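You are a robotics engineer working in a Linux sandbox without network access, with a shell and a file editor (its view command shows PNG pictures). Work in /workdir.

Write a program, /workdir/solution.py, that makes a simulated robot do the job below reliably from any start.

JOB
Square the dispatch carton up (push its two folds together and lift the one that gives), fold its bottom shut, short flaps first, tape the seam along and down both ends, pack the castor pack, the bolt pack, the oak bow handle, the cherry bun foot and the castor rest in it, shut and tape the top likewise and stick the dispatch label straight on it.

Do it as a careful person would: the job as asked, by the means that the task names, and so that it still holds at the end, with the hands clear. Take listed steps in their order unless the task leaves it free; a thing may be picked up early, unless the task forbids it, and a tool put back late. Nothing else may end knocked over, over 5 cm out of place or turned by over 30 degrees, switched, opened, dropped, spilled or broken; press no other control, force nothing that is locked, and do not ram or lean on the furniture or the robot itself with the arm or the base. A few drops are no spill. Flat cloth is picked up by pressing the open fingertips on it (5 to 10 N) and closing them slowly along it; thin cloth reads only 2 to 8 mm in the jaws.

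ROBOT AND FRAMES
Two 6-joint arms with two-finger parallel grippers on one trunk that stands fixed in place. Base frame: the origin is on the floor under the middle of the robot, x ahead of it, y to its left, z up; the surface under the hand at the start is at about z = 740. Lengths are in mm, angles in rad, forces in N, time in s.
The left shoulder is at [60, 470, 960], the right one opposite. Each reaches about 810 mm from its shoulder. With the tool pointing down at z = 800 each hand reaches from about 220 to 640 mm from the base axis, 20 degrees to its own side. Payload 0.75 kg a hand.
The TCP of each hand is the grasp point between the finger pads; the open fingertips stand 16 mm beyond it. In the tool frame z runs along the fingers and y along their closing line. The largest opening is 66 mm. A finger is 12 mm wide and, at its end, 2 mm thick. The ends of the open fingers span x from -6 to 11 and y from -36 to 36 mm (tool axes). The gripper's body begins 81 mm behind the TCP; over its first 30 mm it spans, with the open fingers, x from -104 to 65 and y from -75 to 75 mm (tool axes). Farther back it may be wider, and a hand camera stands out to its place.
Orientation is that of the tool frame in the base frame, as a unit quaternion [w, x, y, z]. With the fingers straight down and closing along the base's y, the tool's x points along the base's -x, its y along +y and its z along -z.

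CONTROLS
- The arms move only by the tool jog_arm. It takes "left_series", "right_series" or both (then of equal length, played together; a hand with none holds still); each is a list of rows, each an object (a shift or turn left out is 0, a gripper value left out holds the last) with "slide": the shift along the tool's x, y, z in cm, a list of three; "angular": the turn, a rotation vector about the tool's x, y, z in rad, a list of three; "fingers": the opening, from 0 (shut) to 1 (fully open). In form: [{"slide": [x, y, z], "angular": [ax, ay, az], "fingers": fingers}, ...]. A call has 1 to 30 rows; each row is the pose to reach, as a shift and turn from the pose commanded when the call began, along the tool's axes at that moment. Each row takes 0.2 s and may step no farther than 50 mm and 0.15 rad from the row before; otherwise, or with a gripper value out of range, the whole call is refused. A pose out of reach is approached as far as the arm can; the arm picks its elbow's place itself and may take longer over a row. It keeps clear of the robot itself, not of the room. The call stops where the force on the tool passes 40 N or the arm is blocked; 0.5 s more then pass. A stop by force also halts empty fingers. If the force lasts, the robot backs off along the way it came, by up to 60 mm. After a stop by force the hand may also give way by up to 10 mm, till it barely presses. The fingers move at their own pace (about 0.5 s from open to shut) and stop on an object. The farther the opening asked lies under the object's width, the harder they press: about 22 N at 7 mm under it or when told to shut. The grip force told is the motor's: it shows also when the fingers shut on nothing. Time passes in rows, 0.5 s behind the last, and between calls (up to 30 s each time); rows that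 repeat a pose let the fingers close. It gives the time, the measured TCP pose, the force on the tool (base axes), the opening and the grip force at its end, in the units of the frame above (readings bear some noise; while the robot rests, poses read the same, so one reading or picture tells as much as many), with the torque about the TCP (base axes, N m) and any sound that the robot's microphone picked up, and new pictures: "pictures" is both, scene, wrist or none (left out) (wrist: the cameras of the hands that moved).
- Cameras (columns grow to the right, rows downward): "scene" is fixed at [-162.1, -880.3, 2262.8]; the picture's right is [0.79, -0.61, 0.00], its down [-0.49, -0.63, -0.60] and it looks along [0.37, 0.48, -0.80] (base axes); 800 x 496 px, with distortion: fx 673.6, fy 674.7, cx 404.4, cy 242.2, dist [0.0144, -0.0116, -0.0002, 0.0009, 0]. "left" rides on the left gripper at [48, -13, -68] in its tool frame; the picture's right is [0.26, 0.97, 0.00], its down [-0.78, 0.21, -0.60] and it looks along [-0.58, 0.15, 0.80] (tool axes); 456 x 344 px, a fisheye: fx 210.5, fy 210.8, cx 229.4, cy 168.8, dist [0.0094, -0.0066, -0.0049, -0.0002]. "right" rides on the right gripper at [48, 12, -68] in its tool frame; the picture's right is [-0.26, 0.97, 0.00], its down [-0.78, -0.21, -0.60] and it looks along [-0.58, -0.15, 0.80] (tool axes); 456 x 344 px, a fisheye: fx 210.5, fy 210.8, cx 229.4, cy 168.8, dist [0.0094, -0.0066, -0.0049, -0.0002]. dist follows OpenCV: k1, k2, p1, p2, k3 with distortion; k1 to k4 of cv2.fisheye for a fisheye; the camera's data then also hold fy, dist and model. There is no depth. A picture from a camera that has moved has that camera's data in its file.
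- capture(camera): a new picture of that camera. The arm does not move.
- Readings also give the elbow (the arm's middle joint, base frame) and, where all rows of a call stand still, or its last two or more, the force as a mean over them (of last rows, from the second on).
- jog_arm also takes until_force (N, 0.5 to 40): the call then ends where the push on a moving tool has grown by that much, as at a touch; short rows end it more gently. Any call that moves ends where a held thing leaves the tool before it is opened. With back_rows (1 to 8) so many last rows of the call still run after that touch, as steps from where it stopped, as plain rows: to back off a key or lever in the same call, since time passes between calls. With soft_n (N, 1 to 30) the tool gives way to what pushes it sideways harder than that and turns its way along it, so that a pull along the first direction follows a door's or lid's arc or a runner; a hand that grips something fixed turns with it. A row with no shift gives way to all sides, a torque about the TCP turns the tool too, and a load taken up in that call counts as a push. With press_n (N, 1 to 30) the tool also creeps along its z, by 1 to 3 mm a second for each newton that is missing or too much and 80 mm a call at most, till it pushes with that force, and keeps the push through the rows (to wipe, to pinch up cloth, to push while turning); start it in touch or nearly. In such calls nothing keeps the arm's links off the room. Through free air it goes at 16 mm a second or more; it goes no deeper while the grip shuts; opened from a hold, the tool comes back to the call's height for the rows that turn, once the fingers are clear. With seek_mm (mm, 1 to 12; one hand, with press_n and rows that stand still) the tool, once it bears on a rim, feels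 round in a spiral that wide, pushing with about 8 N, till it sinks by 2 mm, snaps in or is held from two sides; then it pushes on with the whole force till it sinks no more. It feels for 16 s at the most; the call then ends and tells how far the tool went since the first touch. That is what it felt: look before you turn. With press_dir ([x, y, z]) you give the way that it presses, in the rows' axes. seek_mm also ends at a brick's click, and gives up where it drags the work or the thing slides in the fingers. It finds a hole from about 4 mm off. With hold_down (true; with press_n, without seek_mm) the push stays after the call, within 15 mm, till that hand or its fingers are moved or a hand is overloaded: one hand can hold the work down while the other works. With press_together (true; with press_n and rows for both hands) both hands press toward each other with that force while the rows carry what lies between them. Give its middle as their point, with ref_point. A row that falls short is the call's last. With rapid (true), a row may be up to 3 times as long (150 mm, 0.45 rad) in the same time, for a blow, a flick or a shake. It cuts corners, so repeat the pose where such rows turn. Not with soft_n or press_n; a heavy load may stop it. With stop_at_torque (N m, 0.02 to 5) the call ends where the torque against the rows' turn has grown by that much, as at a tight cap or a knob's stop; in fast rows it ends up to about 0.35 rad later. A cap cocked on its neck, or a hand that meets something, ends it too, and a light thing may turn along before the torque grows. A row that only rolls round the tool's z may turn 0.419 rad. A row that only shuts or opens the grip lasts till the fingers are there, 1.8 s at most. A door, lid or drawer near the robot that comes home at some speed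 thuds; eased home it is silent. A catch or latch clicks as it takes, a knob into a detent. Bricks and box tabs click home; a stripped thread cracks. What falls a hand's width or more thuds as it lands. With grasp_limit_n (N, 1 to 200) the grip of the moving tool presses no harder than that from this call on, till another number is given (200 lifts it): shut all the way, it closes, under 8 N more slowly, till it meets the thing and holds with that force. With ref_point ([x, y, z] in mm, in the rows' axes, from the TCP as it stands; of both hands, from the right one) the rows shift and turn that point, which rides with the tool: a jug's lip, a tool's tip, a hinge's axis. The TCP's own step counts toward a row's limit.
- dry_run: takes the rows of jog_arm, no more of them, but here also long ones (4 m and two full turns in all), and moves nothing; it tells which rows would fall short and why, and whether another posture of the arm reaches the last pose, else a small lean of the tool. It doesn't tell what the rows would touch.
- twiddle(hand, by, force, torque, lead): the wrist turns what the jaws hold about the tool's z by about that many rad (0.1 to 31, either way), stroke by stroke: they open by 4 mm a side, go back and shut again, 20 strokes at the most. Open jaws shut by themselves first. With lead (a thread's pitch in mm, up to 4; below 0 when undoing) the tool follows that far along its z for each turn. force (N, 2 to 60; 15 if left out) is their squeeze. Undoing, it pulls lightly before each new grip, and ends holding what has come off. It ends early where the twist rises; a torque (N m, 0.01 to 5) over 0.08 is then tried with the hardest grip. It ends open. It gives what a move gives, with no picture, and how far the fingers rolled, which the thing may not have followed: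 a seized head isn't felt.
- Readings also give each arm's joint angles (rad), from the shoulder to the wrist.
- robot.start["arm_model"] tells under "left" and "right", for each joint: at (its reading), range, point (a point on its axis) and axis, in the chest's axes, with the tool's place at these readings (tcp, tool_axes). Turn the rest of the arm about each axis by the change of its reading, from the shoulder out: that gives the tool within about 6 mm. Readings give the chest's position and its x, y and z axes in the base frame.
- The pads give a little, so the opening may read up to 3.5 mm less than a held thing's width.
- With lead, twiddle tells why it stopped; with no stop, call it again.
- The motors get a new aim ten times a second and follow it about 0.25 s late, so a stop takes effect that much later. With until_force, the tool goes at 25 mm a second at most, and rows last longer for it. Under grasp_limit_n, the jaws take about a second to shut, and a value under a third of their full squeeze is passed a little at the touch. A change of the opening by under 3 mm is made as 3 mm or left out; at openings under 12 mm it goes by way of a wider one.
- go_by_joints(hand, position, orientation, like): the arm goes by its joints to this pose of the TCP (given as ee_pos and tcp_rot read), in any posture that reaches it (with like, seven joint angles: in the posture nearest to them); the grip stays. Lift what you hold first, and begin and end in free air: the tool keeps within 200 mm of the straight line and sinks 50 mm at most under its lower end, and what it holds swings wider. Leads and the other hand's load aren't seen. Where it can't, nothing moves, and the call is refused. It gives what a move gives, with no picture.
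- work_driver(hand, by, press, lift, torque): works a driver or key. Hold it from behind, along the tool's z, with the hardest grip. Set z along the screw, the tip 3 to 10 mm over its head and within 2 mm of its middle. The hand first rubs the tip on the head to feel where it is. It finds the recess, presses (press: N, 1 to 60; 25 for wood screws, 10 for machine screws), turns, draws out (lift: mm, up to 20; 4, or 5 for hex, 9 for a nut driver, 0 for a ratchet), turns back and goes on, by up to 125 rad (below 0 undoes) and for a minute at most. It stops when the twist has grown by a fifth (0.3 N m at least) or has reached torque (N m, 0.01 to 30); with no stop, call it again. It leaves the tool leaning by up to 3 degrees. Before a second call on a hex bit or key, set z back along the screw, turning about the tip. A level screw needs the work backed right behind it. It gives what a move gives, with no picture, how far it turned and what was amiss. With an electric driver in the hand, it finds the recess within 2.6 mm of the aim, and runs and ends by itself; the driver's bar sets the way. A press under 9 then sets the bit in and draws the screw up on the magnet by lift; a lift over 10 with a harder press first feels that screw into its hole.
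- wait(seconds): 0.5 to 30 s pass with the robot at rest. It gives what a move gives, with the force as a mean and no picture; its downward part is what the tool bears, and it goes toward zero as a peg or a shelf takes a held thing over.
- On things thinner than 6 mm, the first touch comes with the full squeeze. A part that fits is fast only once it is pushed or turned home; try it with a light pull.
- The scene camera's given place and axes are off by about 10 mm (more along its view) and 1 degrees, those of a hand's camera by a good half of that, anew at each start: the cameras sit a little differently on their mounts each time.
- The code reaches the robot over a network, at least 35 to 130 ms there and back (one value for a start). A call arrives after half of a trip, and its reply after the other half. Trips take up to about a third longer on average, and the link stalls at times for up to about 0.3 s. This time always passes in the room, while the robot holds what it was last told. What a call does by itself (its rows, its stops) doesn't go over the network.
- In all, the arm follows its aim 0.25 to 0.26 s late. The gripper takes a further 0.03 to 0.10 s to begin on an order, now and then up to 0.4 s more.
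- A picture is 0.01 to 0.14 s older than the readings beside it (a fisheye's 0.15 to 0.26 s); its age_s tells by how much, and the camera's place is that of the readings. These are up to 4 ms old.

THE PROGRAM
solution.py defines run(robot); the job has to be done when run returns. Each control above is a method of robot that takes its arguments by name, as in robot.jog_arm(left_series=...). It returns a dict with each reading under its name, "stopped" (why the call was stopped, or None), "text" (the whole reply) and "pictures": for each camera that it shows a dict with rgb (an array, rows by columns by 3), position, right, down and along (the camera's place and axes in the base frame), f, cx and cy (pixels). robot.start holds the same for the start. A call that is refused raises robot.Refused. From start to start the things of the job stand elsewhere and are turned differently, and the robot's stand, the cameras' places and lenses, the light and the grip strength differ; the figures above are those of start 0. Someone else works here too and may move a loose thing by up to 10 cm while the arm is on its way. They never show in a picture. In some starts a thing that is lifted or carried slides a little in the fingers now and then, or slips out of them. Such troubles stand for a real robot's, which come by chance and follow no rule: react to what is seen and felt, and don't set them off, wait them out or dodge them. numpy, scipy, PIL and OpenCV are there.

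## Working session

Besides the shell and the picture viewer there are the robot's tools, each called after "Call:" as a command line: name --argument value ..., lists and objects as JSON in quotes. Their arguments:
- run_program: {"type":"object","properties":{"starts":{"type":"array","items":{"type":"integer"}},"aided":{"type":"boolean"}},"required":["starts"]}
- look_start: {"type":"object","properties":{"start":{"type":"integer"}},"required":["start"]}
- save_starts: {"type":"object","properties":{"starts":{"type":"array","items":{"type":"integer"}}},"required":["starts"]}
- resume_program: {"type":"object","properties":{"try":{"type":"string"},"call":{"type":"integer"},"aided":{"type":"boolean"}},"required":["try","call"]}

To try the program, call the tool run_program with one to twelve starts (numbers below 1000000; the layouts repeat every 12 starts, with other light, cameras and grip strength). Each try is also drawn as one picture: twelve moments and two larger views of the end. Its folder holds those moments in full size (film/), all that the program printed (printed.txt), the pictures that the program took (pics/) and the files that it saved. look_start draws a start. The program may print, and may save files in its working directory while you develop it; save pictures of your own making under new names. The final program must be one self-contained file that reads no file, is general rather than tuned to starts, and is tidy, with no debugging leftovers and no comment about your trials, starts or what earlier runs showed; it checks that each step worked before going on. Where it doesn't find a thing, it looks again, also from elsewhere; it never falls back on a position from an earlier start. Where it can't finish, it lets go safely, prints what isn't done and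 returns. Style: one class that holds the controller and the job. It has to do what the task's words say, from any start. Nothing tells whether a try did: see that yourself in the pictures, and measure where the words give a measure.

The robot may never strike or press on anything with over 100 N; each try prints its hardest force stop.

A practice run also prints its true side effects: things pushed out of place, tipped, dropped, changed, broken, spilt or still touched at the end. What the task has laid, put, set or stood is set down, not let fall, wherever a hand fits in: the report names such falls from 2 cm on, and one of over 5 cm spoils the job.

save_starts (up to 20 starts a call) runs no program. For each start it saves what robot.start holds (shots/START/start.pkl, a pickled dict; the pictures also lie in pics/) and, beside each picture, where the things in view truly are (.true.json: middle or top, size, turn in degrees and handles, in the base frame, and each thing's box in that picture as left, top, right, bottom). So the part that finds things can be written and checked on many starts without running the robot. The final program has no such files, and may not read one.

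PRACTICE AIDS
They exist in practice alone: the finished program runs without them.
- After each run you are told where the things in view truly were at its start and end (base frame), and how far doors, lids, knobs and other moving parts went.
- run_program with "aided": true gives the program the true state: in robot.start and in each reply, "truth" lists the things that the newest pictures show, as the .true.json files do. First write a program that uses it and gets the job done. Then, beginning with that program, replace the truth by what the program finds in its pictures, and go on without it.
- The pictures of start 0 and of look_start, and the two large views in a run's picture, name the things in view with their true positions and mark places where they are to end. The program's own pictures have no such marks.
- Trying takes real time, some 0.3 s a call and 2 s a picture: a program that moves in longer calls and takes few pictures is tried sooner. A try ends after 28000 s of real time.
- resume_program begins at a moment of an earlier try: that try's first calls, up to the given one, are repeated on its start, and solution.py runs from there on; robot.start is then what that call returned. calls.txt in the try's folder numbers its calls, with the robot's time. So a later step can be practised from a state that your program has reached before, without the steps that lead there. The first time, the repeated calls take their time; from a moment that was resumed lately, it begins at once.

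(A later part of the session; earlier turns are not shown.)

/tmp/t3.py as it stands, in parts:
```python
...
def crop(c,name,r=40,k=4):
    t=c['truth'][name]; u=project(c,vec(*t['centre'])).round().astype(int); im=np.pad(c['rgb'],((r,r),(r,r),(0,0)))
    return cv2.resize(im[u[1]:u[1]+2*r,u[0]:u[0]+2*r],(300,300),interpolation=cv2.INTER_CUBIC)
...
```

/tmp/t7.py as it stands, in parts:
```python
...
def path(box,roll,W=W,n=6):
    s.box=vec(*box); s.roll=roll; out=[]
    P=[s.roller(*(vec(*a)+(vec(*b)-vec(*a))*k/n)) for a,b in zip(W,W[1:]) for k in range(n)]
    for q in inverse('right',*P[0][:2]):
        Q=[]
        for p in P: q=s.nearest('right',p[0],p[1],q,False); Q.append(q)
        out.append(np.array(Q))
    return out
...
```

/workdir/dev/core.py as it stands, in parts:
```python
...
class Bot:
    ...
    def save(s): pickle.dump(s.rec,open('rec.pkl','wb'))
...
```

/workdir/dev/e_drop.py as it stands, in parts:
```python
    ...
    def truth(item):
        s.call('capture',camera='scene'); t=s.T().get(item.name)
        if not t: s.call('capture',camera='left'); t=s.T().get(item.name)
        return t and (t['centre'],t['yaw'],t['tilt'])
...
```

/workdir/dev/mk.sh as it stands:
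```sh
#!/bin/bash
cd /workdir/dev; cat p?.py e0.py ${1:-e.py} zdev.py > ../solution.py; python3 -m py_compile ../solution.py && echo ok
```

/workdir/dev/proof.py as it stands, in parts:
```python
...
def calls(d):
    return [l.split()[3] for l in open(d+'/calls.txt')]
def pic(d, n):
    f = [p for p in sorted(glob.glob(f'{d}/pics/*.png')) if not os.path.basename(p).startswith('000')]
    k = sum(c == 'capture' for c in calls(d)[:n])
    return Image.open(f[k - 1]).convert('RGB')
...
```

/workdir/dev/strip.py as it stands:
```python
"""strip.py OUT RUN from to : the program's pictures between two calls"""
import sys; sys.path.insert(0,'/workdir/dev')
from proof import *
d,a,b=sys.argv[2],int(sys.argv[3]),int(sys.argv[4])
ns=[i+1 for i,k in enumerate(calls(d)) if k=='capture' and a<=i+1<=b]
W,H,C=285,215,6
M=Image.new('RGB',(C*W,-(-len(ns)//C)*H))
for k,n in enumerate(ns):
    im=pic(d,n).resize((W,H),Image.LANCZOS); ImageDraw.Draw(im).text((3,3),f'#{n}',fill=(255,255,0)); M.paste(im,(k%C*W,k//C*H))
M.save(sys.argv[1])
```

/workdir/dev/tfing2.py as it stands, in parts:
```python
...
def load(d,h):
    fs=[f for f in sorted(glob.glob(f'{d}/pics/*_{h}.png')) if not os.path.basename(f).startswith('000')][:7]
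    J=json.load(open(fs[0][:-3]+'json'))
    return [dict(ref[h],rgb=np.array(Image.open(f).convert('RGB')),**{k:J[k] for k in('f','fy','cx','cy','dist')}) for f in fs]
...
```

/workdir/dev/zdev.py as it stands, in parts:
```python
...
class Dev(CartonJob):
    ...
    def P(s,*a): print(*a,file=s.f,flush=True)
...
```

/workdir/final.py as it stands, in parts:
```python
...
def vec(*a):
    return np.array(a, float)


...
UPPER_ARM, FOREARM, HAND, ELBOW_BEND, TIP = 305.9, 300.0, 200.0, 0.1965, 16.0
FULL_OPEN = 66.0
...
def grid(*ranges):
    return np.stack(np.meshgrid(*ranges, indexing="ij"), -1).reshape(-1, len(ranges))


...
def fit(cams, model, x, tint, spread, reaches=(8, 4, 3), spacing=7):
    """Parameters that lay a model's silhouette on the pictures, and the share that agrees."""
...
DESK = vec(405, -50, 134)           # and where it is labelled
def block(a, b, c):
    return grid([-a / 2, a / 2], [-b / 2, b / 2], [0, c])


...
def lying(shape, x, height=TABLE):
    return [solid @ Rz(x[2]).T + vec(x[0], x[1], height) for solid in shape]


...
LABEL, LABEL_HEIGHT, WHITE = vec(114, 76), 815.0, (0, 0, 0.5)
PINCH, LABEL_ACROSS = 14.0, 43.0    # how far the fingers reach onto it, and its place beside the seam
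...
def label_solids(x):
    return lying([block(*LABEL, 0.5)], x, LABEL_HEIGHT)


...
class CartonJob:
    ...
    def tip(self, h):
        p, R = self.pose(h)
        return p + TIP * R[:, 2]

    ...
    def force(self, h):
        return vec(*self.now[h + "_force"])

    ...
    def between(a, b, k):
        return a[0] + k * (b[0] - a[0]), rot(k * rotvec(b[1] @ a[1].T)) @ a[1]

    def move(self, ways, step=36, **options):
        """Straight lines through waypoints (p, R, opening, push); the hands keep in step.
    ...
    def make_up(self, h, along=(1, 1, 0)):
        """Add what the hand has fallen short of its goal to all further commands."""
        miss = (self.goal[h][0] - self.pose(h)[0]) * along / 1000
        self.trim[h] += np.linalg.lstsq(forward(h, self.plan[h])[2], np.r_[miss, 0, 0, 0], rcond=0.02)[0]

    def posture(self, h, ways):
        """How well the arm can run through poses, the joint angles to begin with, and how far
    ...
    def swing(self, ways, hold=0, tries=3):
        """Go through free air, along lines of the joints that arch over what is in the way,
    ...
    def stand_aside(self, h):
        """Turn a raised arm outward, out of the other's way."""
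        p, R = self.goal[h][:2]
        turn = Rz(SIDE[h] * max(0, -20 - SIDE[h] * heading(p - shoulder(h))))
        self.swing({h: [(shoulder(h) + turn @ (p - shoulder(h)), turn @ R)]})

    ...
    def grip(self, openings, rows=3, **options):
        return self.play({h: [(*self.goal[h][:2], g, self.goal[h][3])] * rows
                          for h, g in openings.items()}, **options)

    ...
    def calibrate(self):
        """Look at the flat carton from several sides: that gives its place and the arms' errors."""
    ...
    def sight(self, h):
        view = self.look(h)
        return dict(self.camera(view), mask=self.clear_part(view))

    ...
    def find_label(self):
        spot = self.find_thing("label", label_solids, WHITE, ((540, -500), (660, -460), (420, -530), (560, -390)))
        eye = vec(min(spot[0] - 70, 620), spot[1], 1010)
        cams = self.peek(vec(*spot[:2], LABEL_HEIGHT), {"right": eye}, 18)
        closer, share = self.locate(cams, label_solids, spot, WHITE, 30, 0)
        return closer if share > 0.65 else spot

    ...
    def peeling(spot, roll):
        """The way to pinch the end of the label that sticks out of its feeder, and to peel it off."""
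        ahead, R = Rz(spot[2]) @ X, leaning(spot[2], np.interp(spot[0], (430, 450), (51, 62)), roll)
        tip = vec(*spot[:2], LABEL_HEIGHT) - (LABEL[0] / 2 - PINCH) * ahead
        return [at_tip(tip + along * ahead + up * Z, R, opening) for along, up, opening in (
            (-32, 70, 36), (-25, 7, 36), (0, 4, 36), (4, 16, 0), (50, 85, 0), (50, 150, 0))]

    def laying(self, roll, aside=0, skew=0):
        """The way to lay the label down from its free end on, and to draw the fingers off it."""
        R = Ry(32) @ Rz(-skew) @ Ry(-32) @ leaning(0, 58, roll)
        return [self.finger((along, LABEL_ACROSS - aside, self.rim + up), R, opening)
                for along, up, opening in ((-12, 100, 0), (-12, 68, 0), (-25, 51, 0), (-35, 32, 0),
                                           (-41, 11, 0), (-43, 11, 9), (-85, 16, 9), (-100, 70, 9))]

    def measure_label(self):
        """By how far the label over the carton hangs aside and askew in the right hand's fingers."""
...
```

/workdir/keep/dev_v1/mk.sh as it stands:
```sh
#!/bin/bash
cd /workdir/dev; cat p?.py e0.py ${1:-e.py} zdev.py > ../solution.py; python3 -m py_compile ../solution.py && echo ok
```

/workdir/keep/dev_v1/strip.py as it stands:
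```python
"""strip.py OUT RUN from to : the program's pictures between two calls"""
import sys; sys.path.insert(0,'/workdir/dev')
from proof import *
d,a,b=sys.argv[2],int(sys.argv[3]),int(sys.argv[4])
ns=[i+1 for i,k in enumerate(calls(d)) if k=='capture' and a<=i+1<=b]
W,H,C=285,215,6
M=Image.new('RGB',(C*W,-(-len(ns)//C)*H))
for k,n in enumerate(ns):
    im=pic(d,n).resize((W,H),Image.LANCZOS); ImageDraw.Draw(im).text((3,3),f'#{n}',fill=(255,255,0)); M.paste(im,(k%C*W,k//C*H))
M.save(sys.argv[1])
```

View /tmp/s.png

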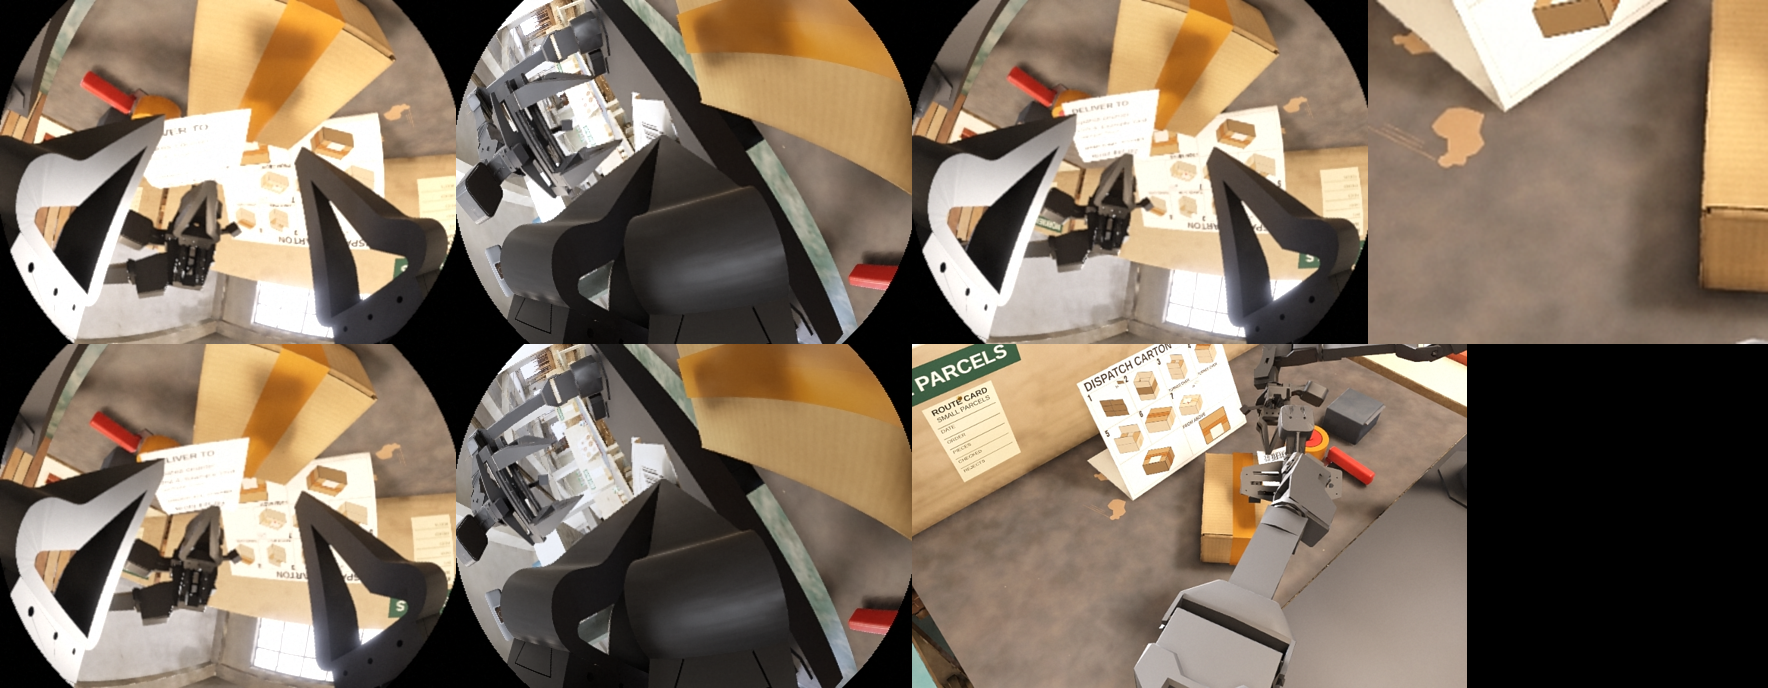

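```bash
cd /workdir; for f in runs/09*/log.txt runs/10*/log.txt; do l=$(grep -h ' over ' $f | sed 's/array//g' | sed 's/.* r \[/r [/' | sed 's/F\[[^]]*\]//'); [ -n "$l" ] && echo "$(dirname $f | sed 's/runs.//') L$(( $(dirname $f | sed 's/.*start//;s/_.*//') % 12 )) $l $(grep -h hangs $f)"; done | sort -k2,2V | cut -c1-150; cat runs/103_start75/printed.txt; ls dev; python3 dev/strip.py /tmp/s.png runs/103_start75 355 470
```

```text
092_start48 L0 r [-11.  43. 102.]  label (([23., 47., 72.]), 1, 45)    hangs [7.8 5. ] 1.1 q0.80
097_start60 L0 r [-11.  41. 103.]  label (([22., 47., 74.]), 0, 45)    hangs [8.4 6.1] 0.8 q0.78
092_start49 L1 r [-13.  43. 102.]  label (([21., 49., 71.]), 0, 45)    hangs [11.1  5.7] 0.6 q0.79
097_start61 L1 r [ -8.  43. 102.]  label (([24., 49., 72.]), 1, 45)    hangs [9.3 4.8] 0.9 q0.77
092_start50 L2 r [-11.  42. 101.]  label (([17., 46., 73.]), 0, 45)    hangs [-1.8  0.6] -0.0 q0.80
097_start62 L2 r [-11.  43. 101.]  label (([15., 44., 72.]), -1, 45)    hangs [-1.9  0.8] 0.2 q0.79
097_start63 L3 r [-11.  43. 101.]  label (([20., 44., 74.]), 1, 44)    hangs [ 2.  -1.6] 1.2 q0.78
104_start75 L3 r [-12.  43. 102.]  label (([20., 47., 74.]), 1, 44)    hangs [2.1 2.6] 1.3 q0.86
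092_start52 L4 r [-11.  43. 100.]  label (([22., 52., 70.]), 1, 44)    hangs [9.7 6.8] 1.2 q0.66
097_start64 L4 r [-12.  41. 102.]  label (([23., 51., 71.]), 1, 44)    hangs [11.2  8.4] 2.4 q0.64
104_start76 L4 r [-12.  42. 101.]  label (([21., 53., 70.]), 0, 45)    hangs [9.2 7.4] 1.5 q0.65
092_start53 L5 r [-11.  43. 103.]  label (([17., 45., 76.]), 1, 44)    hangs [-2.2  0.3] 1.1 q0.91
097_start65 L5 r [-13.  44. 102.]  label (([19., 47., 73.]), 0, 44)    hangs [5.3 2.3] 0.7 q0.79
092_start54 L6 r [-12.  43. 101.]  label (([20., 43., 71.]), 0, 44)    hangs [7.3 3.6] 0.2 q0.78
097_start66 L6 r [-13.  42. 102.]  label (([17., 42., 72.]), -1, 44)    hangs [6.1 0.7] -0.3 q0.79
104_start78 L6 r [-13.  43. 100.]  label (([14., 42., 74.]), 0, 44)    hangs [2.6 3.1] -0.0 q0.79
092_start55 L7 r [-14.  41. 101.]  label (([14., 42., 76.]), 1, 44)    hangs [-4.   0.1] 0.5 q0.62
097_start67 L7 r [-14.  44. 101.]  label (([17., 46., 74.]), 1, 44)    hangs [1.5 0.9] 0.6 q0.75
092_start56 L8 r [-11.  42. 102.]  label (([19., 48., 74.]), 1, 44)    hangs [4.3 3.2] 0.4 q0.79
097_start68 L8 r [-12.  41. 101.]  label (([21., 45., 71.]), 0, 45)    hangs [7.1 1.7] -0.0 q0.78
092_start57 L9 r [-12.  44. 102.]  label (([15., 46., 74.]), 1, 44)    hangs [0.9 2.3] 0.0 q0.80
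097_start69 L9 r [-13.  43. 101.]  label (([15., 45., 73.]), 0, 45)    hangs [0.9 2. ] 0.1 q0.79
092_start58 L10 r [-11.  41. 101.]  label (([21., 44., 74.]), 0, 44)    hangs [4.4 2.2] 0.6 q0.73
097_start70 L10 r [-11.  42. 101.]  label (([19., 47., 73.]), 0, 44)    hangs [5.1 3.1] 0.4 q0.74
092_start59 L11 r [-10.  40. 101.]  label (([25., 48., 69.]), 0, 45)    hangs [10.8  7.7] 1.5 q0.78
097_start71 L11 r [ -8.  44. 102.]  label (([27., 52., 69.]), 2, 45)    hangs [10.5  6.8] 1.7 q0.76
The carton is packed, taped and labelled.
L
core.py
cuts.py
e.py
e0.py
e1.py
e_cal.py
e_clear.py
e_drop.py
e_dry.py
e_full.py
e_gun.py
e_leaf.py
e_run.py
e_tape.py
e_x.py
ed.py
end.py
film.py
final.py
fit1.py
fit2.py
fitk.py
guns.pkl
last.py
lat.py
lay.py
leaf.py
lg
lib.py
mall
mk.sh
mock.py
mont.py
moves.py
p0.py
p1.py
p2.py
p3.py
p4.py
p5.py
p6.py
p7.py
p8.py
proof.py
rec.py
resume.txt
scan.py
strip.py
sum
tcal.py
tfing.py
tfing2.py
tgun.py
tl
tsurvey.py
vlib.py
zdev.py
```

View /tmp/s.png

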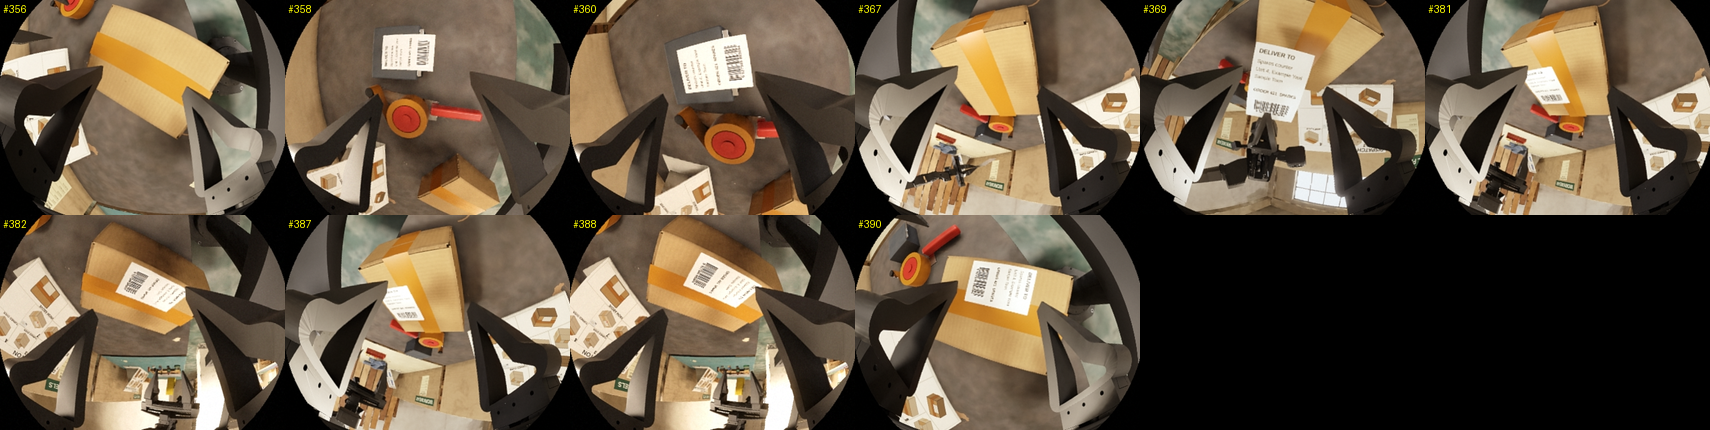

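```bash
cd /workdir && cat > /tmp/lab.py <<'E'
import sys; sys.path.insert(0,'/workdir/dev')
from proof import *
import numpy as np
ds=sorted(glob.glob('runs/111_start*')+glob.glob('runs/109_start*')+glob.glob('runs/108_start*'),key=lambda d:(int(d.split('start')[1])%12,int(d.split('start')[1])))
ims=[]
for d in ds:
    c=calls(d); st=int(d.split('start')[1])
    s=''.join({'capture':'c','jog_arm':'j','wait':'w'}.get(k,'o') for k in c)
    caps=[i+1 for i,k in enumerate(s) if k=='c']
    if st==112: n=381
    elif st in(115,99,95): continue
    else: n=caps[-4]
    im=pic(d,n).crop((160,140,260,215)).resize((200,150),Image.LANCZOS); ImageDraw.Draw(im).text((3,3),f'{st} L{st%12}',fill=(255,0,0)); ims.append(im)
C=9
M=Image.new('RGB',(C*200,-(-len(ims)//C)*150))
for k,im in enumerate(ims): M.paste(im,(k%C*200,k//C*150))
M.save('/tmp/s.png')
E
python3 /tmp/lab.py; grep -h ' shut ' runs/097*/log.txt | head -3; grep -il feeder shots/4/pics/*.true.json; python3 - <<'E'
import json,glob
for f in glob.glob('/workdir/shots/4/pics/*.true.json'):
    for t in json.load(open(f))['things']:
        if 'label' in t['name'] or 'feed' in t['name']: print(t)
E
```

```text
384 shut l [121. -55. 112.] F[ 1. -0.  0.] r [-302.  310.  -20.] F[ 9.  8. 17.] label (array([-332.,  282.,  -21.]), 48, 0)
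374 shut l [127. -50. 111.] F[ 1. -0. -0.] r [-310.  359.  -19.] F[13. 12. 22.] label (array([-338.,  315.,  -20.]), 60, 0)
371 shut l [ 35.  10. 130.] F[ 2. -1. -0.] r [-454.  157.  -19.] F[ 9.  8. 10.] label (array([-480.,  134.,  -21.]), 51, 0)
{'name': 'dispatch label', 'centre': [411.0, -520.0, 815.0], 'size': [76.0, 114.0, 0.0], 'yaw': -85.0, 'tilt': 0, 'foot_top_z': [814.0, 816.0], 'box': [633, 95, 677, 124]}
{'name': 'dispatch label', 'centre': [411.0, -520.0, 815.0], 'size': [76.0, 114.0, 0.0], 'yaw': -85.0, 'tilt': 0, 'foot_top_z': [814.0, 816.0], 'box': [46, 160, 83, 198]}
{'name': 'dispatch label', 'centre': [411.0, -520.0, 815.0], 'size': [76.0, 114.0, 0.0], 'yaw': -85.0, 'tilt': 0, 'foot_top_z': [814.0, 816.0]}
```

View /tmp/s.png

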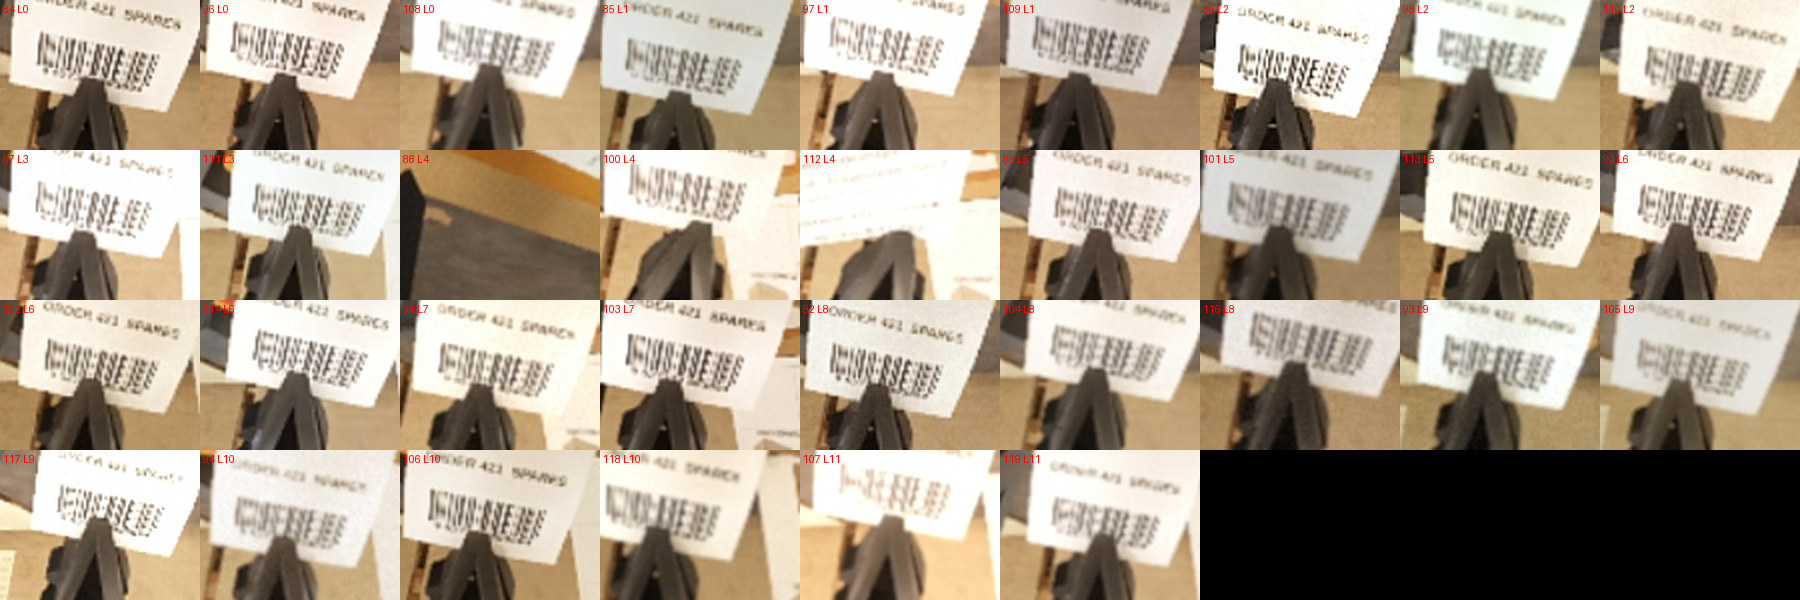

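```bash
cd /workdir; cat dev/p3.py | sed -n 1,145p | grep -n "def \|calibrate" ; sed -n '/def square_up/,/^$/p' dev/p3.py; cat dev/ed.py; cat dev/final.py; cat dev/e_cal.py
```

```text
4:    def at_fold(self, y, z, lean, push=(0, 0), opening=0):
10:    def on_line(self, h):
13:    def look_for_flat(self, angles):
26:    def make_room(self):
46:    def brace(self):
64:    def break_folds(self, force, height):
82:        def raised(angle, push, lean):
95:    def bend_folds(self):
100:        def hook(angle, push=(0, 0), slid=0, up=0, back=0):
128:    def square_up(self):
129:        self.flat = np.r_[self.calibrate(), 2]
    def square_up(self):
        self.flat = np.r_[self.calibrate(), 2]
        self.make_room()
        for force, height in ((20, 8), (23, 6), (23, 10), (21, 7), (23, 8)):
            try:
                self.brace()
                if self.flat[3] < 8:
                    self.break_folds(force, height)
                self.bend_folds()
                self.box, self.roll = self.flat[:3] + (0, 0, 90), 90
                self.find_box()
                if abs(self.rack) < 12:
                    return
            except Trouble as trouble:
                self.break_off(trouble)
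            self.roll = None
            self.look_for_flat((2, 16, 45, 75))
        raise Trouble("the carton did not stay square")
def sub(f,a,b):
    f='/workdir/dev/'+f+'.py'; t=open(f).read(); assert t.count(a)==1,(f,a,t.count(a)); open(f,'w').write(t.replace(a,b))
def cut(f,a,z,b):
    f='/workdir/dev/'+f+'.py'; t=open(f).read(); i=t.index(a); j=t.index(z,i) if z else len(t); open(f,'w').write(t[:i]+b+t[j:])
"""Strip the development calls from dev/p?.py -> /workdir/final.py"""
import glob,re
src=''.join(open(f).read() for f in sorted(glob.glob('/workdir/dev/p?.py')))
out=[]
for l in src.split('\n'):
    if re.match(r"\s*(self\.(P|show|showgun|showfit|init_job)\(|self\.cands =|if not look: self\.showgun)",l): continue
    l=re.sub(r"; (LB\(self|self\.showgun\().*$","",l)
    out.append(l)
src='\n'.join(out)
src=re.sub(r'\n\n\n+(    # -)',r'\n\n\1',src)
src=re.sub(r'([^\n])\n(    # ------|    def seat)',r'\1\n\n\2',src)
src=re.sub(r'except Trouble as trouble:\n(?!.*trouble)',r'except Trouble:\n',src) if 0 else src
L=src.split('\n')
for i,l in enumerate(L):
    if l.strip()=='except Trouble as trouble:':
        ind=len(l)-len(l.lstrip()); j=i+1
        while L[j].strip() and len(L[j])-len(L[j].lstrip())>ind: j+=1
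        if not any('trouble' in k for k in L[i+1:j]): L[i]=l.replace(' as trouble','')
src='\n'.join(L).rstrip('\n')+'\n\n\ndef run(robot):\n    CartonJob(robot).run()\n'
open('/workdir/final.py','w').write(src)
def exp(s):
    s.flat = np.r_[s.calibrate(), 2]
    s.P('mount', s.mount)
    s.brace()
    s.P('table', s.on_line('left'))
```

```bash
cd /workdir && python3 - <<'E'
import sys; sys.path.insert(0,'/workdir/dev'); from ed import *
sub('p0',"""    return lying([block(*LABEL, 0.5)], x, LABEL_HEIGHT)""","""    \"\"\"The label on its feeder: x, y, turn and, where it is given, by how much it lies higher.\"\"\"
    return lying([block(*LABEL, 0.5)], x, LABEL_HEIGHT + sum(x[3:]))""")
sub('p7',"tip = vec(*spot[:2], LABEL_HEIGHT) - (LABEL[0] / 2 - PINCH) * ahead","tip = vec(*spot[:2], LABEL_HEIGHT + sum(spot[3:])) - (LABEL[0] / 2 - PINCH) * ahead")
E
cat > dev/e_x.py <<'E'
def exp(s):
    s.flat = np.r_[s.calibrate(), 2]
    s.box=DESK.copy()
    s.stand_aside('left')
    h, spot = "right", s.find_label()
    t=s.truth['label']; s.P('true',t['centre'],t['yaw']+90)
    roll=s.roll; s.roll=0
    roll = max((90, -90), key=lambda roll: min(s.posture(h, way)[0] for way in (s.peeling(spot, roll), s.laying(roll))))
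    ways = s.peeling(spot, roll)
    s.swing({h: ways},hold=1)
    def look(tag):
        seen,share=fit([s.sight(h)],label_solids,np.r_[spot,0],WHITE,vec(20,20,10,10),(16,8,4,3),4)
        s.P(s.n,tag,'d',seen-np.r_[spot,0],'q%.2f'%share,'tip',s.tip(h)-s.goal[h][0]-TIP*s.goal[h][1][:,2],'F',s.force(h)); return seen
    look('high')
    s.move({h: [s.between(ways[0],ways[1],.65)]}, step=20,hold=1)
    look('mid')
    s.move({h: ways[1:2]}, step=20,hold=1)
    look('low')
    s.make_up(h, (1, 1, 1))
    s.move({h: ways[2:3]}, step=10,hold=1)
    look('in')
    s.grip({h: 0}, 4)
    s.sight(h); s.P(s.n,'shut',s.tip(h)-s.goal[h][0]-TIP*s.goal[h][1][:,2],'F',s.force(h),s.truth['label']['centre'])
    s.move({h: ways[3:]}, step=10)
    s.trim[h] = np.zeros(6)
    s.carried[h], s.label_roll = grid([-38, 38], [-30, 30], [TIP + 80]), roll
    dab=s.dab
    s.swing({"right": s.laying(s.label_roll), "left": [dab(100, 105, 0, FULL_OPEN), dab(30), dab(-45)]}, hold=1)
    s.make_up("right", (1, 1, 1))
    s.P(s.measure_label(),s.truth['label'])
E
sh dev/mk.sh e_x.py; dev/mall 4 11
```

```text
ok
4 real 0 s, sim 29 s
11 real 0 s, sim 23 s
```

Call:
run_program --starts '[112,100,107,110]' --aided true

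```text
start 112: the program ran to its end; ended at 63 s after 42 calls; force stops 0; side effects: spares label is still touched; picture: runs/113_start112/film.png
truly, at the start (base frame, mm): dispatch carton middle [408.0, 36.0, 742.0], turned -96.0 degrees; castor pack middle [517.0, 269.0, 757.0], turned 110.0 degrees; dispatch carton inside top [363.0, 40.0, 828.0], turned -96.0 degrees; bolt pack middle [626.0, 336.0, 755.0], turned -111.0 degrees; oak bow handle middle [408.0, 375.0, 755.0], turned 41.0 degrees; cherry bun foot middle [358.0, 230.0, 759.0], turned 155.0 degrees; castor rest middle [265.0, 303.0, 749.0], turned -136.0 degrees; dispatch label middle [411.0, -520.0, 815.0], turned -85.0 degrees; dispatch carton back bottom flap middle [297.0, -123.0, 752.0], turned to 0.0 degrees (shut 90.0, open 0.0); dispatch carton front bottom flap middle [314.0, 46.0, 742.0], turned to 0.0 degrees (shut 90.0, open 0.0); dispatch carton left bottom flap middle [322.0, 80.0, 749.0], turned to 0.0 degrees (shut 90.0, open 0.0); dispatch carton back wall middle [390.0, -133.0, 752.0], turned to 178.0 degrees (shut 90.0, open 0.0); dispatch carton left wall middle [411.0, 71.0, 749.0], turned to 2.0 degrees (shut 90.0, open 0.0); dispatch carton left top flap middle [501.0, 61.0, 749.0], turned to 0.0 degrees (shut 90.0, open 0.0); dispatch carton back top flap middle [483.0, -143.0, 752.0], turned to 0.0 degrees (shut 90.0, open 0.0); dispatch carton front top flap middle [501.0, 26.0, 742.0], turned to 0.0 degrees (shut 90.0, open 0.0)
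truly, at the end (base frame, mm): dispatch carton middle [408.0, 36.0, 742.0], turned -96.0 degrees; castor pack middle [517.0, 269.0, 757.0], turned 110.0 degrees; dispatch carton inside top [363.0, 40.0, 828.0], turned -96.0 degrees; bolt pack middle [626.0, 336.0, 755.0], turned -111.0 degrees; oak bow handle middle [408.0, 375.0, 755.0], turned 41.0 degrees; cherry bun foot middle [358.0, 230.0, 759.0], turned 155.0 degrees; castor rest middle [265.0, 303.0, 749.0], turned -136.0 degrees; dispatch label middle [365.0, -69.0, 920.0], turned 45.0 degrees; dispatch carton back wall middle [390.0, -133.0, 752.0], turned to 178.0 degrees (shut 90.0, open 0.0); dispatch carton back top flap middle [483.0, -143.0, 752.0], turned to 0.0 degrees (shut 90.0, open 0.0); dispatch carton front bottom flap middle [314.0, 46.0, 742.0], turned to 0.0 degrees (shut 90.0, open 0.0); dispatch carton back bottom flap middle [297.0, -123.0, 752.0], turned to 0.0 degrees (shut 90.0, open 0.0); dispatch carton left bottom flap middle [322.0, 80.0, 749.0], turned to 0.0 degrees (shut 90.0, open 0.0); dispatch carton left wall middle [411.0, 71.0, 749.0], turned to 2.0 degrees (shut 90.0, open 0.0); dispatch carton front top flap middle [501.0, 26.0, 742.0], turned to 0.0 degrees (shut 90.0, open 0.0); dispatch carton left top flap middle [501.0, 61.0, 749.0], turned to 0.0 degrees (shut 90.0, open 0.0)
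truly, parts that move: dispatch carton back bottom flap turns from 90 (shut) to 0 (open) degrees: 0 at the start, 0 to 0 on the way, 0 at the end; dispatch carton front bottom flap turns from 90 (shut) to 0 (open) degrees: 0 at the start, 0 to 0 on the way, 0 at the end; dispatch carton left bottom flap turns from 90 (shut) to 0 (open) degrees: 0 at the start, 0 to 0 on the way, 0 at the end; dispatch carton back wall turns from 90 (shut) to 0 (open) degrees: 178 at the start, 178 to 178 on the way, 178 at the end; dispatch carton left wall turns from 90 (shut) to 0 (open) degrees: 2 at the start, 2 to 2 on the way, 2 at the end; dispatch carton left top flap turns from 90 (shut) to 0 (open) degrees: 0 at the start, 0 to 0 on the way, 0 at the end; dispatch carton back top flap turns from 90 (shut) to 0 (open) degrees: 0 at the start, 0 to 0 on the way, 0 at the end; dispatch carton front top flap turns from 90 (shut) to 0 (open) degrees: 0 at the start, 0 to 0 on the way, 0 at the end

start 100: the program ran to its end; ended at 60 s after 42 calls; force stops 0; side effects: spares label is still touched; picture: runs/113_start100/film.png
truly, at the start (base frame, mm): dispatch carton middle [408.0, 36.0, 742.0], turned -96.0 degrees; castor pack middle [517.0, 269.0, 757.0], turned 110.0 degrees; dispatch carton inside top [363.0, 40.0, 828.0], turned -96.0 degrees; bolt pack middle [626.0, 336.0, 755.0], turned -111.0 degrees; oak bow handle middle [408.0, 375.0, 755.0], turned 41.0 degrees; cherry bun foot middle [358.0, 230.0, 759.0], turned 155.0 degrees; castor rest middle [265.0, 303.0, 749.0], turned -136.0 degrees; dispatch label middle [411.0, -520.0, 815.0], turned -85.0 degrees; dispatch carton back bottom flap middle [297.0, -123.0, 752.0],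 turned to 0.0 degrees (shut 90.0, open 0.0); dispatch carton front bottom flap middle [314.0, 46.0, 742.0], turned to 0.0 degrees (shut 90.0, open 0.0); dispatch carton left bottom flap middle [322.0, 80.0, 749.0], turned to 0.0 degrees (shut 90.0, open 0.0); dispatch carton back wall middle [390.0, -133.0, 752.0], turned to 178.0 degrees (shut 90.0, open 0.0); dispatch carton left wall middle [411.0, 71.0, 749.0], turned to 2.0 degrees (shut 90.0, open 0.0); dispatch carton back top flap middle [483.0, -143.0, 752.0], turned to 0.0 degrees (shut 90.0, open 0.0); dispatch carton front top flap middle [501.0, 26.0, 742.0], turned to 0.0 degrees (shut 90.0, open 0.0); dispatch carton left top flap middle [501.0, 61.0, 749.0], turned to 0.0 degrees (shut 90.0, open 0.0)
truly, at the end (base frame, mm): dispatch carton middle [408.0, 36.0, 742.0], turned -96.0 degrees; castor pack middle [517.0, 269.0, 757.0], turned 110.0 degrees; dispatch carton inside top [363.0, 40.0, 828.0], turned -96.0 degrees; bolt pack middle [626.0, 336.0, 755.0], turned -111.0 degrees; oak bow handle middle [408.0, 375.0, 755.0], turned 41.0 degrees; cherry bun foot middle [358.0, 230.0, 759.0], turned 155.0 degrees; castor rest middle [265.0, 303.0, 749.0], turned -136.0 degrees; dispatch label middle [361.0, -63.0, 916.0], turned 46.0 degrees; dispatch carton back wall middle [390.0, -133.0, 752.0], turned to 178.0 degrees (shut 90.0, open 0.0); dispatch carton back top flap middle [483.0, -143.0, 752.0], turned to 0.0 degrees (shut 90.0, open 0.0); dispatch carton back bottom flap middle [297.0, -123.0, 752.0], turned to 0.0 degrees (shut 90.0, open 0.0); dispatch carton front bottom flap middle [314.0, 46.0, 742.0], turned to 0.0 degrees (shut 90.0, open 0.0); dispatch carton left bottom flap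 middle [322.0, 80.0, 749.0], turned to 0.0 degrees (shut 90.0, open 0.0); dispatch carton left wall middle [411.0, 71.0, 749.0], turned to 2.0 degrees (shut 90.0, open 0.0); dispatch carton front top flap middle [501.0, 26.0, 742.0], turned to 0.0 degrees (shut 90.0, open 0.0); dispatch carton left top flap middle [501.0, 61.0, 749.0], turned to 0.0 degrees (shut 90.0, open 0.0)
truly, parts that move: dispatch carton back bottom flap turns from 90 (shut) to 0 (open) degrees: 0 at the start, 0 to 0 on the way, 0 at the end; dispatch carton front bottom flap turns from 90 (shut) to 0 (open) degrees: 0 at the start, 0 to 0 on the way, 0 at the end; dispatch carton left bottom flap turns from 90 (shut) to 0 (open) degrees: 0 at the start, 0 to 0 on the way, 0 at the end; dispatch carton back wall turns from 90 (shut) to 0 (open) degrees: 178 at the start, 178 to 178 on the way, 178 at the end; dispatch carton left wall turns from 90 (shut) to 0 (open) degrees: 2 at the start, 2 to 2 on the way, 2 at the end; dispatch carton back top flap turns from 90 (shut) to 0 (open) degrees: 0 at the start, 0 to 0 on the way, 0 at the end; dispatch carton front top flap turns from 90 (shut) to 0 (open) degrees: 0 at the start, 0 to 0 on the way, 0 at the end; dispatch carton left top flap turns from 90 (shut) to 0 (open) degrees: 0 at the start, 0 to 0 on the way, 0 at the end

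start 107: the program ran to its end; ended at 57 s after 41 calls; force stops 0; side effects: spares label is still touched; picture: runs/113_start107/film.png
truly, at the start (base frame, mm): dispatch carton middle [474.0, 9.0, 742.0], turned -102.0 degrees; castor pack middle [684.0, 342.0, 757.0], turned -152.0 degrees; dispatch carton inside top [430.0, 19.0, 828.0], turned -102.0 degrees; bolt pack middle [466.0, 283.0, 755.0], turned -44.0 degrees; oak bow handle middle [673.0, 146.0, 755.0], turned -48.0 degrees; cherry bun foot middle [538.0, 418.0, 759.0], turned 165.0 degrees; castor rest middle [366.0, 281.0, 749.0], turned -48.0 degrees; dispatch label middle [444.0, -547.0, 815.0], turned -63.0 degrees; dispatch carton back bottom flap middle [347.0, -138.0, 752.0], turned to 0.0 degrees (shut 90.0, open 0.0); dispatch carton back wall middle [439.0, -157.0, 752.0], turned to 178.0 degrees (shut 90.0, open 0.0); dispatch carton front bottom flap middle [382.0, 29.0, 742.0], turned to 0.0 degrees (shut 90.0, open 0.0); dispatch carton left bottom flap middle [393.0, 62.0, 749.0], turned to 0.0 degrees (shut 90.0, open 0.0); dispatch carton back top flap middle [531.0, -176.0, 752.0], turned to 0.0 degrees (shut 90.0, open 0.0); dispatch carton left wall middle [481.0, 44.0, 749.0], turned to 2.0 degrees (shut 90.0, open 0.0); dispatch carton front top flap middle [566.0, -10.0, 742.0], turned to 0.0 degrees (shut 90.0, open 0.0); dispatch carton left top flap middle [569.0, 25.0, 749.0], turned to 0.0 degrees (shut 90.0, open 0.0)
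truly, at the end (base frame, mm): dispatch carton middle [474.0, 9.0, 742.0], turned -102.0 degrees; castor pack middle [684.0, 342.0, 757.0], turned -152.0 degrees; dispatch carton inside top [430.0, 19.0, 828.0], turned -102.0 degrees; bolt pack middle [466.0, 283.0, 755.0], turned -44.0 degrees; oak bow handle middle [673.0, 146.0, 755.0], turned -48.0 degrees; cherry bun foot middle [538.0, 418.0, 759.0], turned 165.0 degrees; castor rest middle [366.0, 281.0, 749.0], turned -48.0 degrees; dispatch label middle [362.0, -72.0, 916.0], turned 44.0 degrees; dispatch carton back bottom flap middle [347.0, -138.0, 752.0], turned to 0.0 degrees (shut 90.0, open 0.0); dispatch carton back wall middle [439.0, -157.0, 752.0], turned to 178.0 degrees (shut 90.0, open 0.0); dispatch carton front bottom flap middle [382.0, 29.0, 742.0], turned to 0.0 degrees (shut 90.0, open 0.0); dispatch carton left bottom flap middle [393.0, 62.0, 749.0], turned to 0.0 degrees (shut 90.0, open 0.0); dispatch carton back top flap middle [531.0, -176.0, 752.0], turned to 0.0 degrees (shut 90.0, open 0.0); dispatch carton left wall middle [481.0, 44.0, 749.0], turned to 2.0 degrees (shut 90.0, open 0.0); dispatch carton front top flap middle [566.0, -10.0, 742.0], turned to 0.0 degrees (shut 90.0, open 0.0); dispatch carton left top flap middle [569.0, 25.0, 749.0], turned to 0.0 degrees (shut 90.0, open 0.0)
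truly, parts that move: dispatch carton back bottom flap turns from 90 (shut) to 0 (open) degrees: 0 at the start, 0 to 0 on the way, 0 at the end; dispatch carton back wall turns from 90 (shut) to 0 (open) degrees: 178 at the start, 178 to 178 on the way, 178 at the end; dispatch carton front bottom flap turns from 90 (shut) to 0 (open) degrees: 0 at the start, 0 to 0 on the way, 0 at the end; dispatch carton left bottom flap turns from 90 (shut) to 0 (open) degrees: 0 at the start, 0 to 0 on the way, 0 at the end; dispatch carton back top flap turns from 90 (shut) to 0 (open) degrees: 0 at the start, 0 to 0 on the way, 0 at the end; dispatch carton left wall turns from 90 (shut) to 0 (open) degrees: 2 at the start, 2 to 2 on the way, 2 at the end; dispatch carton front top flap turns from 90 (shut) to 0 (open) degrees: 0 at the start, 0 to 0 on the way, 0 at the end; dispatch carton left top flap turns from 90 (shut) to 0 (open) degrees: 0 at the start, 0 to 0 on the way, 0 at the end

start 110: the program ran to its end; ended at 57 s after 41 calls; force stops 0; side effects: spares label is still touched; picture: runs/113_start110/film.png
truly, at the start (base frame, mm): dispatch carton middle [503.0, 18.0, 742.0], turned -106.0 degrees; castor pack middle [547.0, 270.0, 757.0], turned 11.0 degrees; dispatch carton inside top [460.0, 31.0, 828.0], turned -106.0 degrees; bolt pack middle [555.0, 387.0, 755.0], turned 56.0 degrees; oak bow handle middle [427.0, 295.0, 755.0], turned -97.0 degrees; cherry bun foot middle [360.0, 216.0, 759.0], turned -51.0 degrees; castor rest middle [354.0, 338.0, 749.0], turned 138.0 degrees; dispatch label middle [678.0, -512.0, 815.0], turned -82.0 degrees; dispatch carton back bottom flap middle [365.0, -118.0, 752.0],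 turned to 0.0 degrees (shut 90.0, open 0.0); dispatch carton front bottom flap middle [413.0, 45.0, 742.0], turned to 0.0 degrees (shut 90.0, open 0.0); dispatch carton left bottom flap middle [426.0, 77.0, 749.0], turned to 0.0 degrees (shut 90.0, open 0.0); dispatch carton back wall middle [455.0, -145.0, 752.0], turned to 178.0 degrees (shut 90.0, open 0.0); dispatch carton left wall middle [513.0, 52.0, 749.0], turned to 2.0 degrees (shut 90.0, open 0.0); dispatch carton back top flap middle [545.0, -171.0, 752.0], turned to 0.0 degrees (shut 90.0, open 0.0); dispatch carton front top flap middle [593.0, -8.0, 742.0], turned to 0.0 degrees (shut 90.0, open 0.0); dispatch carton left top flap middle [599.0, 27.0, 749.0], turned to 0.0 degrees (shut 90.0, open 0.0)
truly, at the end (base frame, mm): dispatch carton middle [503.0, 18.0, 742.0], turned -106.0 degrees; castor pack middle [547.0, 270.0, 757.0], turned 11.0 degrees; dispatch carton inside top [460.0, 31.0, 828.0], turned -106.0 degrees; bolt pack middle [555.0, 387.0, 755.0], turned 56.0 degrees; oak bow handle middle [427.0, 295.0, 755.0], turned -97.0 degrees; cherry bun foot middle [360.0, 216.0, 759.0], turned -51.0 degrees; castor rest middle [354.0, 338.0, 749.0], turned 138.0 degrees; dispatch label middle [367.0, -69.0, 917.0], turned 44.0 degrees; dispatch carton back bottom flap middle [365.0, -118.0, 752.0], turned to 0.0 degrees (shut 90.0, open 0.0); dispatch carton back wall middle [455.0, -145.0, 752.0], turned to 178.0 degrees (shut 90.0, open 0.0); dispatch carton front bottom flap middle [413.0, 45.0, 742.0], turned to 0.0 degrees (shut 90.0, open 0.0); dispatch carton back top flap middle [545.0, -171.0, 752.0], turned to 0.0 degrees (shut 90.0, open 0.0); dispatch carton left bottom flap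 middle [426.0, 77.0, 749.0], turned to 0.0 degrees (shut 90.0, open 0.0); dispatch carton left wall middle [513.0, 52.0, 749.0], turned to 2.0 degrees (shut 90.0, open 0.0); dispatch carton front top flap middle [593.0, -8.0, 742.0], turned to 0.0 degrees (shut 90.0, open 0.0); dispatch carton left top flap middle [599.0, 27.0, 749.0], turned to 0.0 degrees (shut 90.0, open 0.0)
truly, parts that move: dispatch carton back bottom flap turns from 90 (shut) to 0 (open) degrees: 0 at the start, 0 to 0 on the way, 0 at the end; dispatch carton front bottom flap turns from 90 (shut) to 0 (open) degrees: 0 at the start, 0 to 0 on the way, 0 at the end; dispatch carton left bottom flap turns from 90 (shut) to 0 (open) degrees: 0 at the start, 0 to 0 on the way, 0 at the end; dispatch carton back wall turns from 90 (shut) to 0 (open) degrees: 178 at the start, 178 to 178 on the way, 178 at the end; dispatch carton left wall turns from 90 (shut) to 0 (open) degrees: 2 at the start, 2 to 2 on the way, 2 at the end; dispatch carton back top flap turns from 90 (shut) to 0 (open) degrees: 0 at the start, 0 to 0 on the way, 0 at the end; dispatch carton front top flap turns from 90 (shut) to 0 (open) degrees: 0 at the start, 0 to 0 on the way, 0 at the end; dispatch carton left top flap turns from 90 (shut) to 0 (open) degrees: 0 at the start, 0 to 0 on the way, 0 at the end
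```

```bash
cd /workdir && cp keep/final_v4.py solution.py; for k in 112 100 107 110; do echo == $k; grep -v '^cal\|>>' runs/113_start$k/log.txt | cut -c1-190; done; cat > /tmp/v.py <<'E'
import pickle,glob,sys,numpy as np
from PIL import Image
rows=[]
for d in sys.argv[1:]:
    fs=sorted(glob.glob(d+'/views/*.pkl'))[-6:]
    ims=[np.array(Image.fromarray(pickle.load(open(f,'rb'))[0]['rgb']).crop((80,20,380,246))) for f in fs]
    rows.append(np.hstack(ims))
Image.fromarray(np.vstack(rows)).save('/tmp/s.png')
E
python3 /tmp/v.py runs/113_start{112,100,107,110}
```

```text
== 112
   find label [ 432.  -521.2    5.4] 0.7962962962962963
   near [ 402.4 -523.2    5.2] 0.9736842105263158
true [411.0, -520.0, 815.0] 5.0
30 high d [-1.4  5.3 -0.7 -0.5] q0.99 tip [-2.   1.7  0.1] F [1.9 0.5 0. ]
32 mid d [-1.6  5.5 -0.4  0.2] q0.99 tip [-1.5  1.4 -0.7] F [-0.4 -1.5  0.4]
34 low d [-1.9  5.2 -0.4  1.2] q1.00 tip [-2.9  2.2 -2.6] F [-1.1  0.4  0.5]
36 in d [-1.8  4.7 -0.4  1.2] q0.96 tip [ 4.  -3.1  1.2] F [-1.9  0.8  0.6]
38 shut [ 8.3 -2.7  6.9] F [-11.1   2.2  16.4] [414.0, -519.0, 827.0]
   hangs [-0.8 10.3] 1.2 q0.64
(np.float64(9.428268806224501), np.float64(1.1831629299930215)) {'name': 'dispatch label', 'centre': [365.0, -69.0, 920.0], 'size': [76.0, 114.0, 0.0], 'yaw': 45.0, 'tilt': 44, 'foot_top_z':
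real 98 s, sim 63 s
== 100
   find label [ 404.6 -524.     5.2] 1.0
   near [ 401.8 -523.2    5.2] 1.0
true [411.0, -520.0, 815.0] 5.0
30 high d [-0.1  3.6 -0.6  0.4] q0.99 tip [-1.9  4.2  0.2] F [0.7 0.6 1. ]
32 mid d [-0.8  4.4 -0.5 -1.3] q0.98 tip [-2.5  0.8 -2.5] F [ 0.  -0.7  0.9]
34 low d [-1.2  5.1 -0.1 -1. ] q0.99 tip [-2.2  1.7 -2.7] F [-0.4  0.7  0.8]
36 in d [-0.1  3.9 -0.4 -0.5] q0.96 tip [ 4.  -1.7  1.3] F [-1.4  0.   1.5]
38 shut [ 3.2 -2.5  2.4] F [-11.8   0.6  10.3] [416.0, -519.0, 821.0]
   hangs [11.3  7. ] 2.3 q0.68
(np.float64(5.271485161198452), np.float64(2.297361316402152)) {'name': 'dispatch label', 'centre': [361.0, -63.0, 916.0], 'size': [76.0, 114.0, 0.0], 'yaw': 46.0, 'tilt': 45, 'foot_top_z': 
real 100 s, sim 60 s
== 107
   find label [ 441.3 -544.1   27.9] 0.9516129032258065
   near [ 439.6 -542.9   27.8] 0.9868421052631579
true [444.0, -547.0, 815.0] 27.0
30 high d [-2.2  2.8  0.6 -2.2] q1.00 tip [-0.3  0.8  1. ] F [ 2.2 -1.9 -0.9]
32 mid d [-1.8  2.5  0.4 -1.8] q0.98 tip [-0.3  0.7 -0.3] F [ 0.9 -0.6  0.7]
34 low d [-1.3  2.5  0.4 -1.3] q0.99 tip [-1.3  2.2 -0.4] F [-1.8 -0.1  2. ]
36 in d [-1.2  1.7  0.3 -1.1] q0.96 tip [ 2.5 -1.  -1. ] F [-1.7  1.8  1.3]
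38 shut [ 5.5 -0.7  5.8] F [-10.3   1.7  16.8] [445.0, -546.0, 824.0]
   hangs [2.  4.7] 0.7 q0.76
(np.float64(4.235934507185073), np.float64(0.6738845463623321)) {'name': 'dispatch label', 'centre': [362.0, -72.0, 916.0], 'size': [76.0, 114.0, 0.0], 'yaw': 44.0, 'tilt': 45, 'foot_top_z':
real 89 s, sim 57 s
== 110
   find label [ 678.1 -506.2    8.3] 1.0
   near [ 679.6 -504.6    8.6] 0.8421052631578947
true [678.0, -512.0, 815.0] 8.0
30 high d [-7.2 -1.5  0.2  1. ] q1.00 tip [-1.9 -1.3 -3.4] F [ 3.3  0.8 -0.5]
32 mid d [-6.5 -1.2  0.4  1.2] q0.99 tip [-0.5 -2.7 -0.9] F [-2.8  0.4  2.4]
34 low d [-6.1 -1.1  0.4  1.6] q0.97 tip [ 0.3 -2.  -0. ] F [-1.9  0.5  2.5]
36 in d [-5.3 -1.5  0.5  1.7] q0.99 tip [-0.9  1.  -0.4] F [-3.1  0.4  1.2]
38 shut [2.  1.8 6.7] F [-15.2   0.8  11.2] [680.0, -512.0, 823.0]
   hangs [-1.4 -2.1] -0.4 q0.77
(np.float64(-1.8298232478531626), np.float64(-0.36147672201519016)) {'name': 'dispatch label', 'centre': [368.0, -69.0, 917.0], 'size': [76.0, 114.0, 0.0], 'yaw': 44.0, 'tilt': 45, 'foot_top
real 93 s, sim 57 s
```

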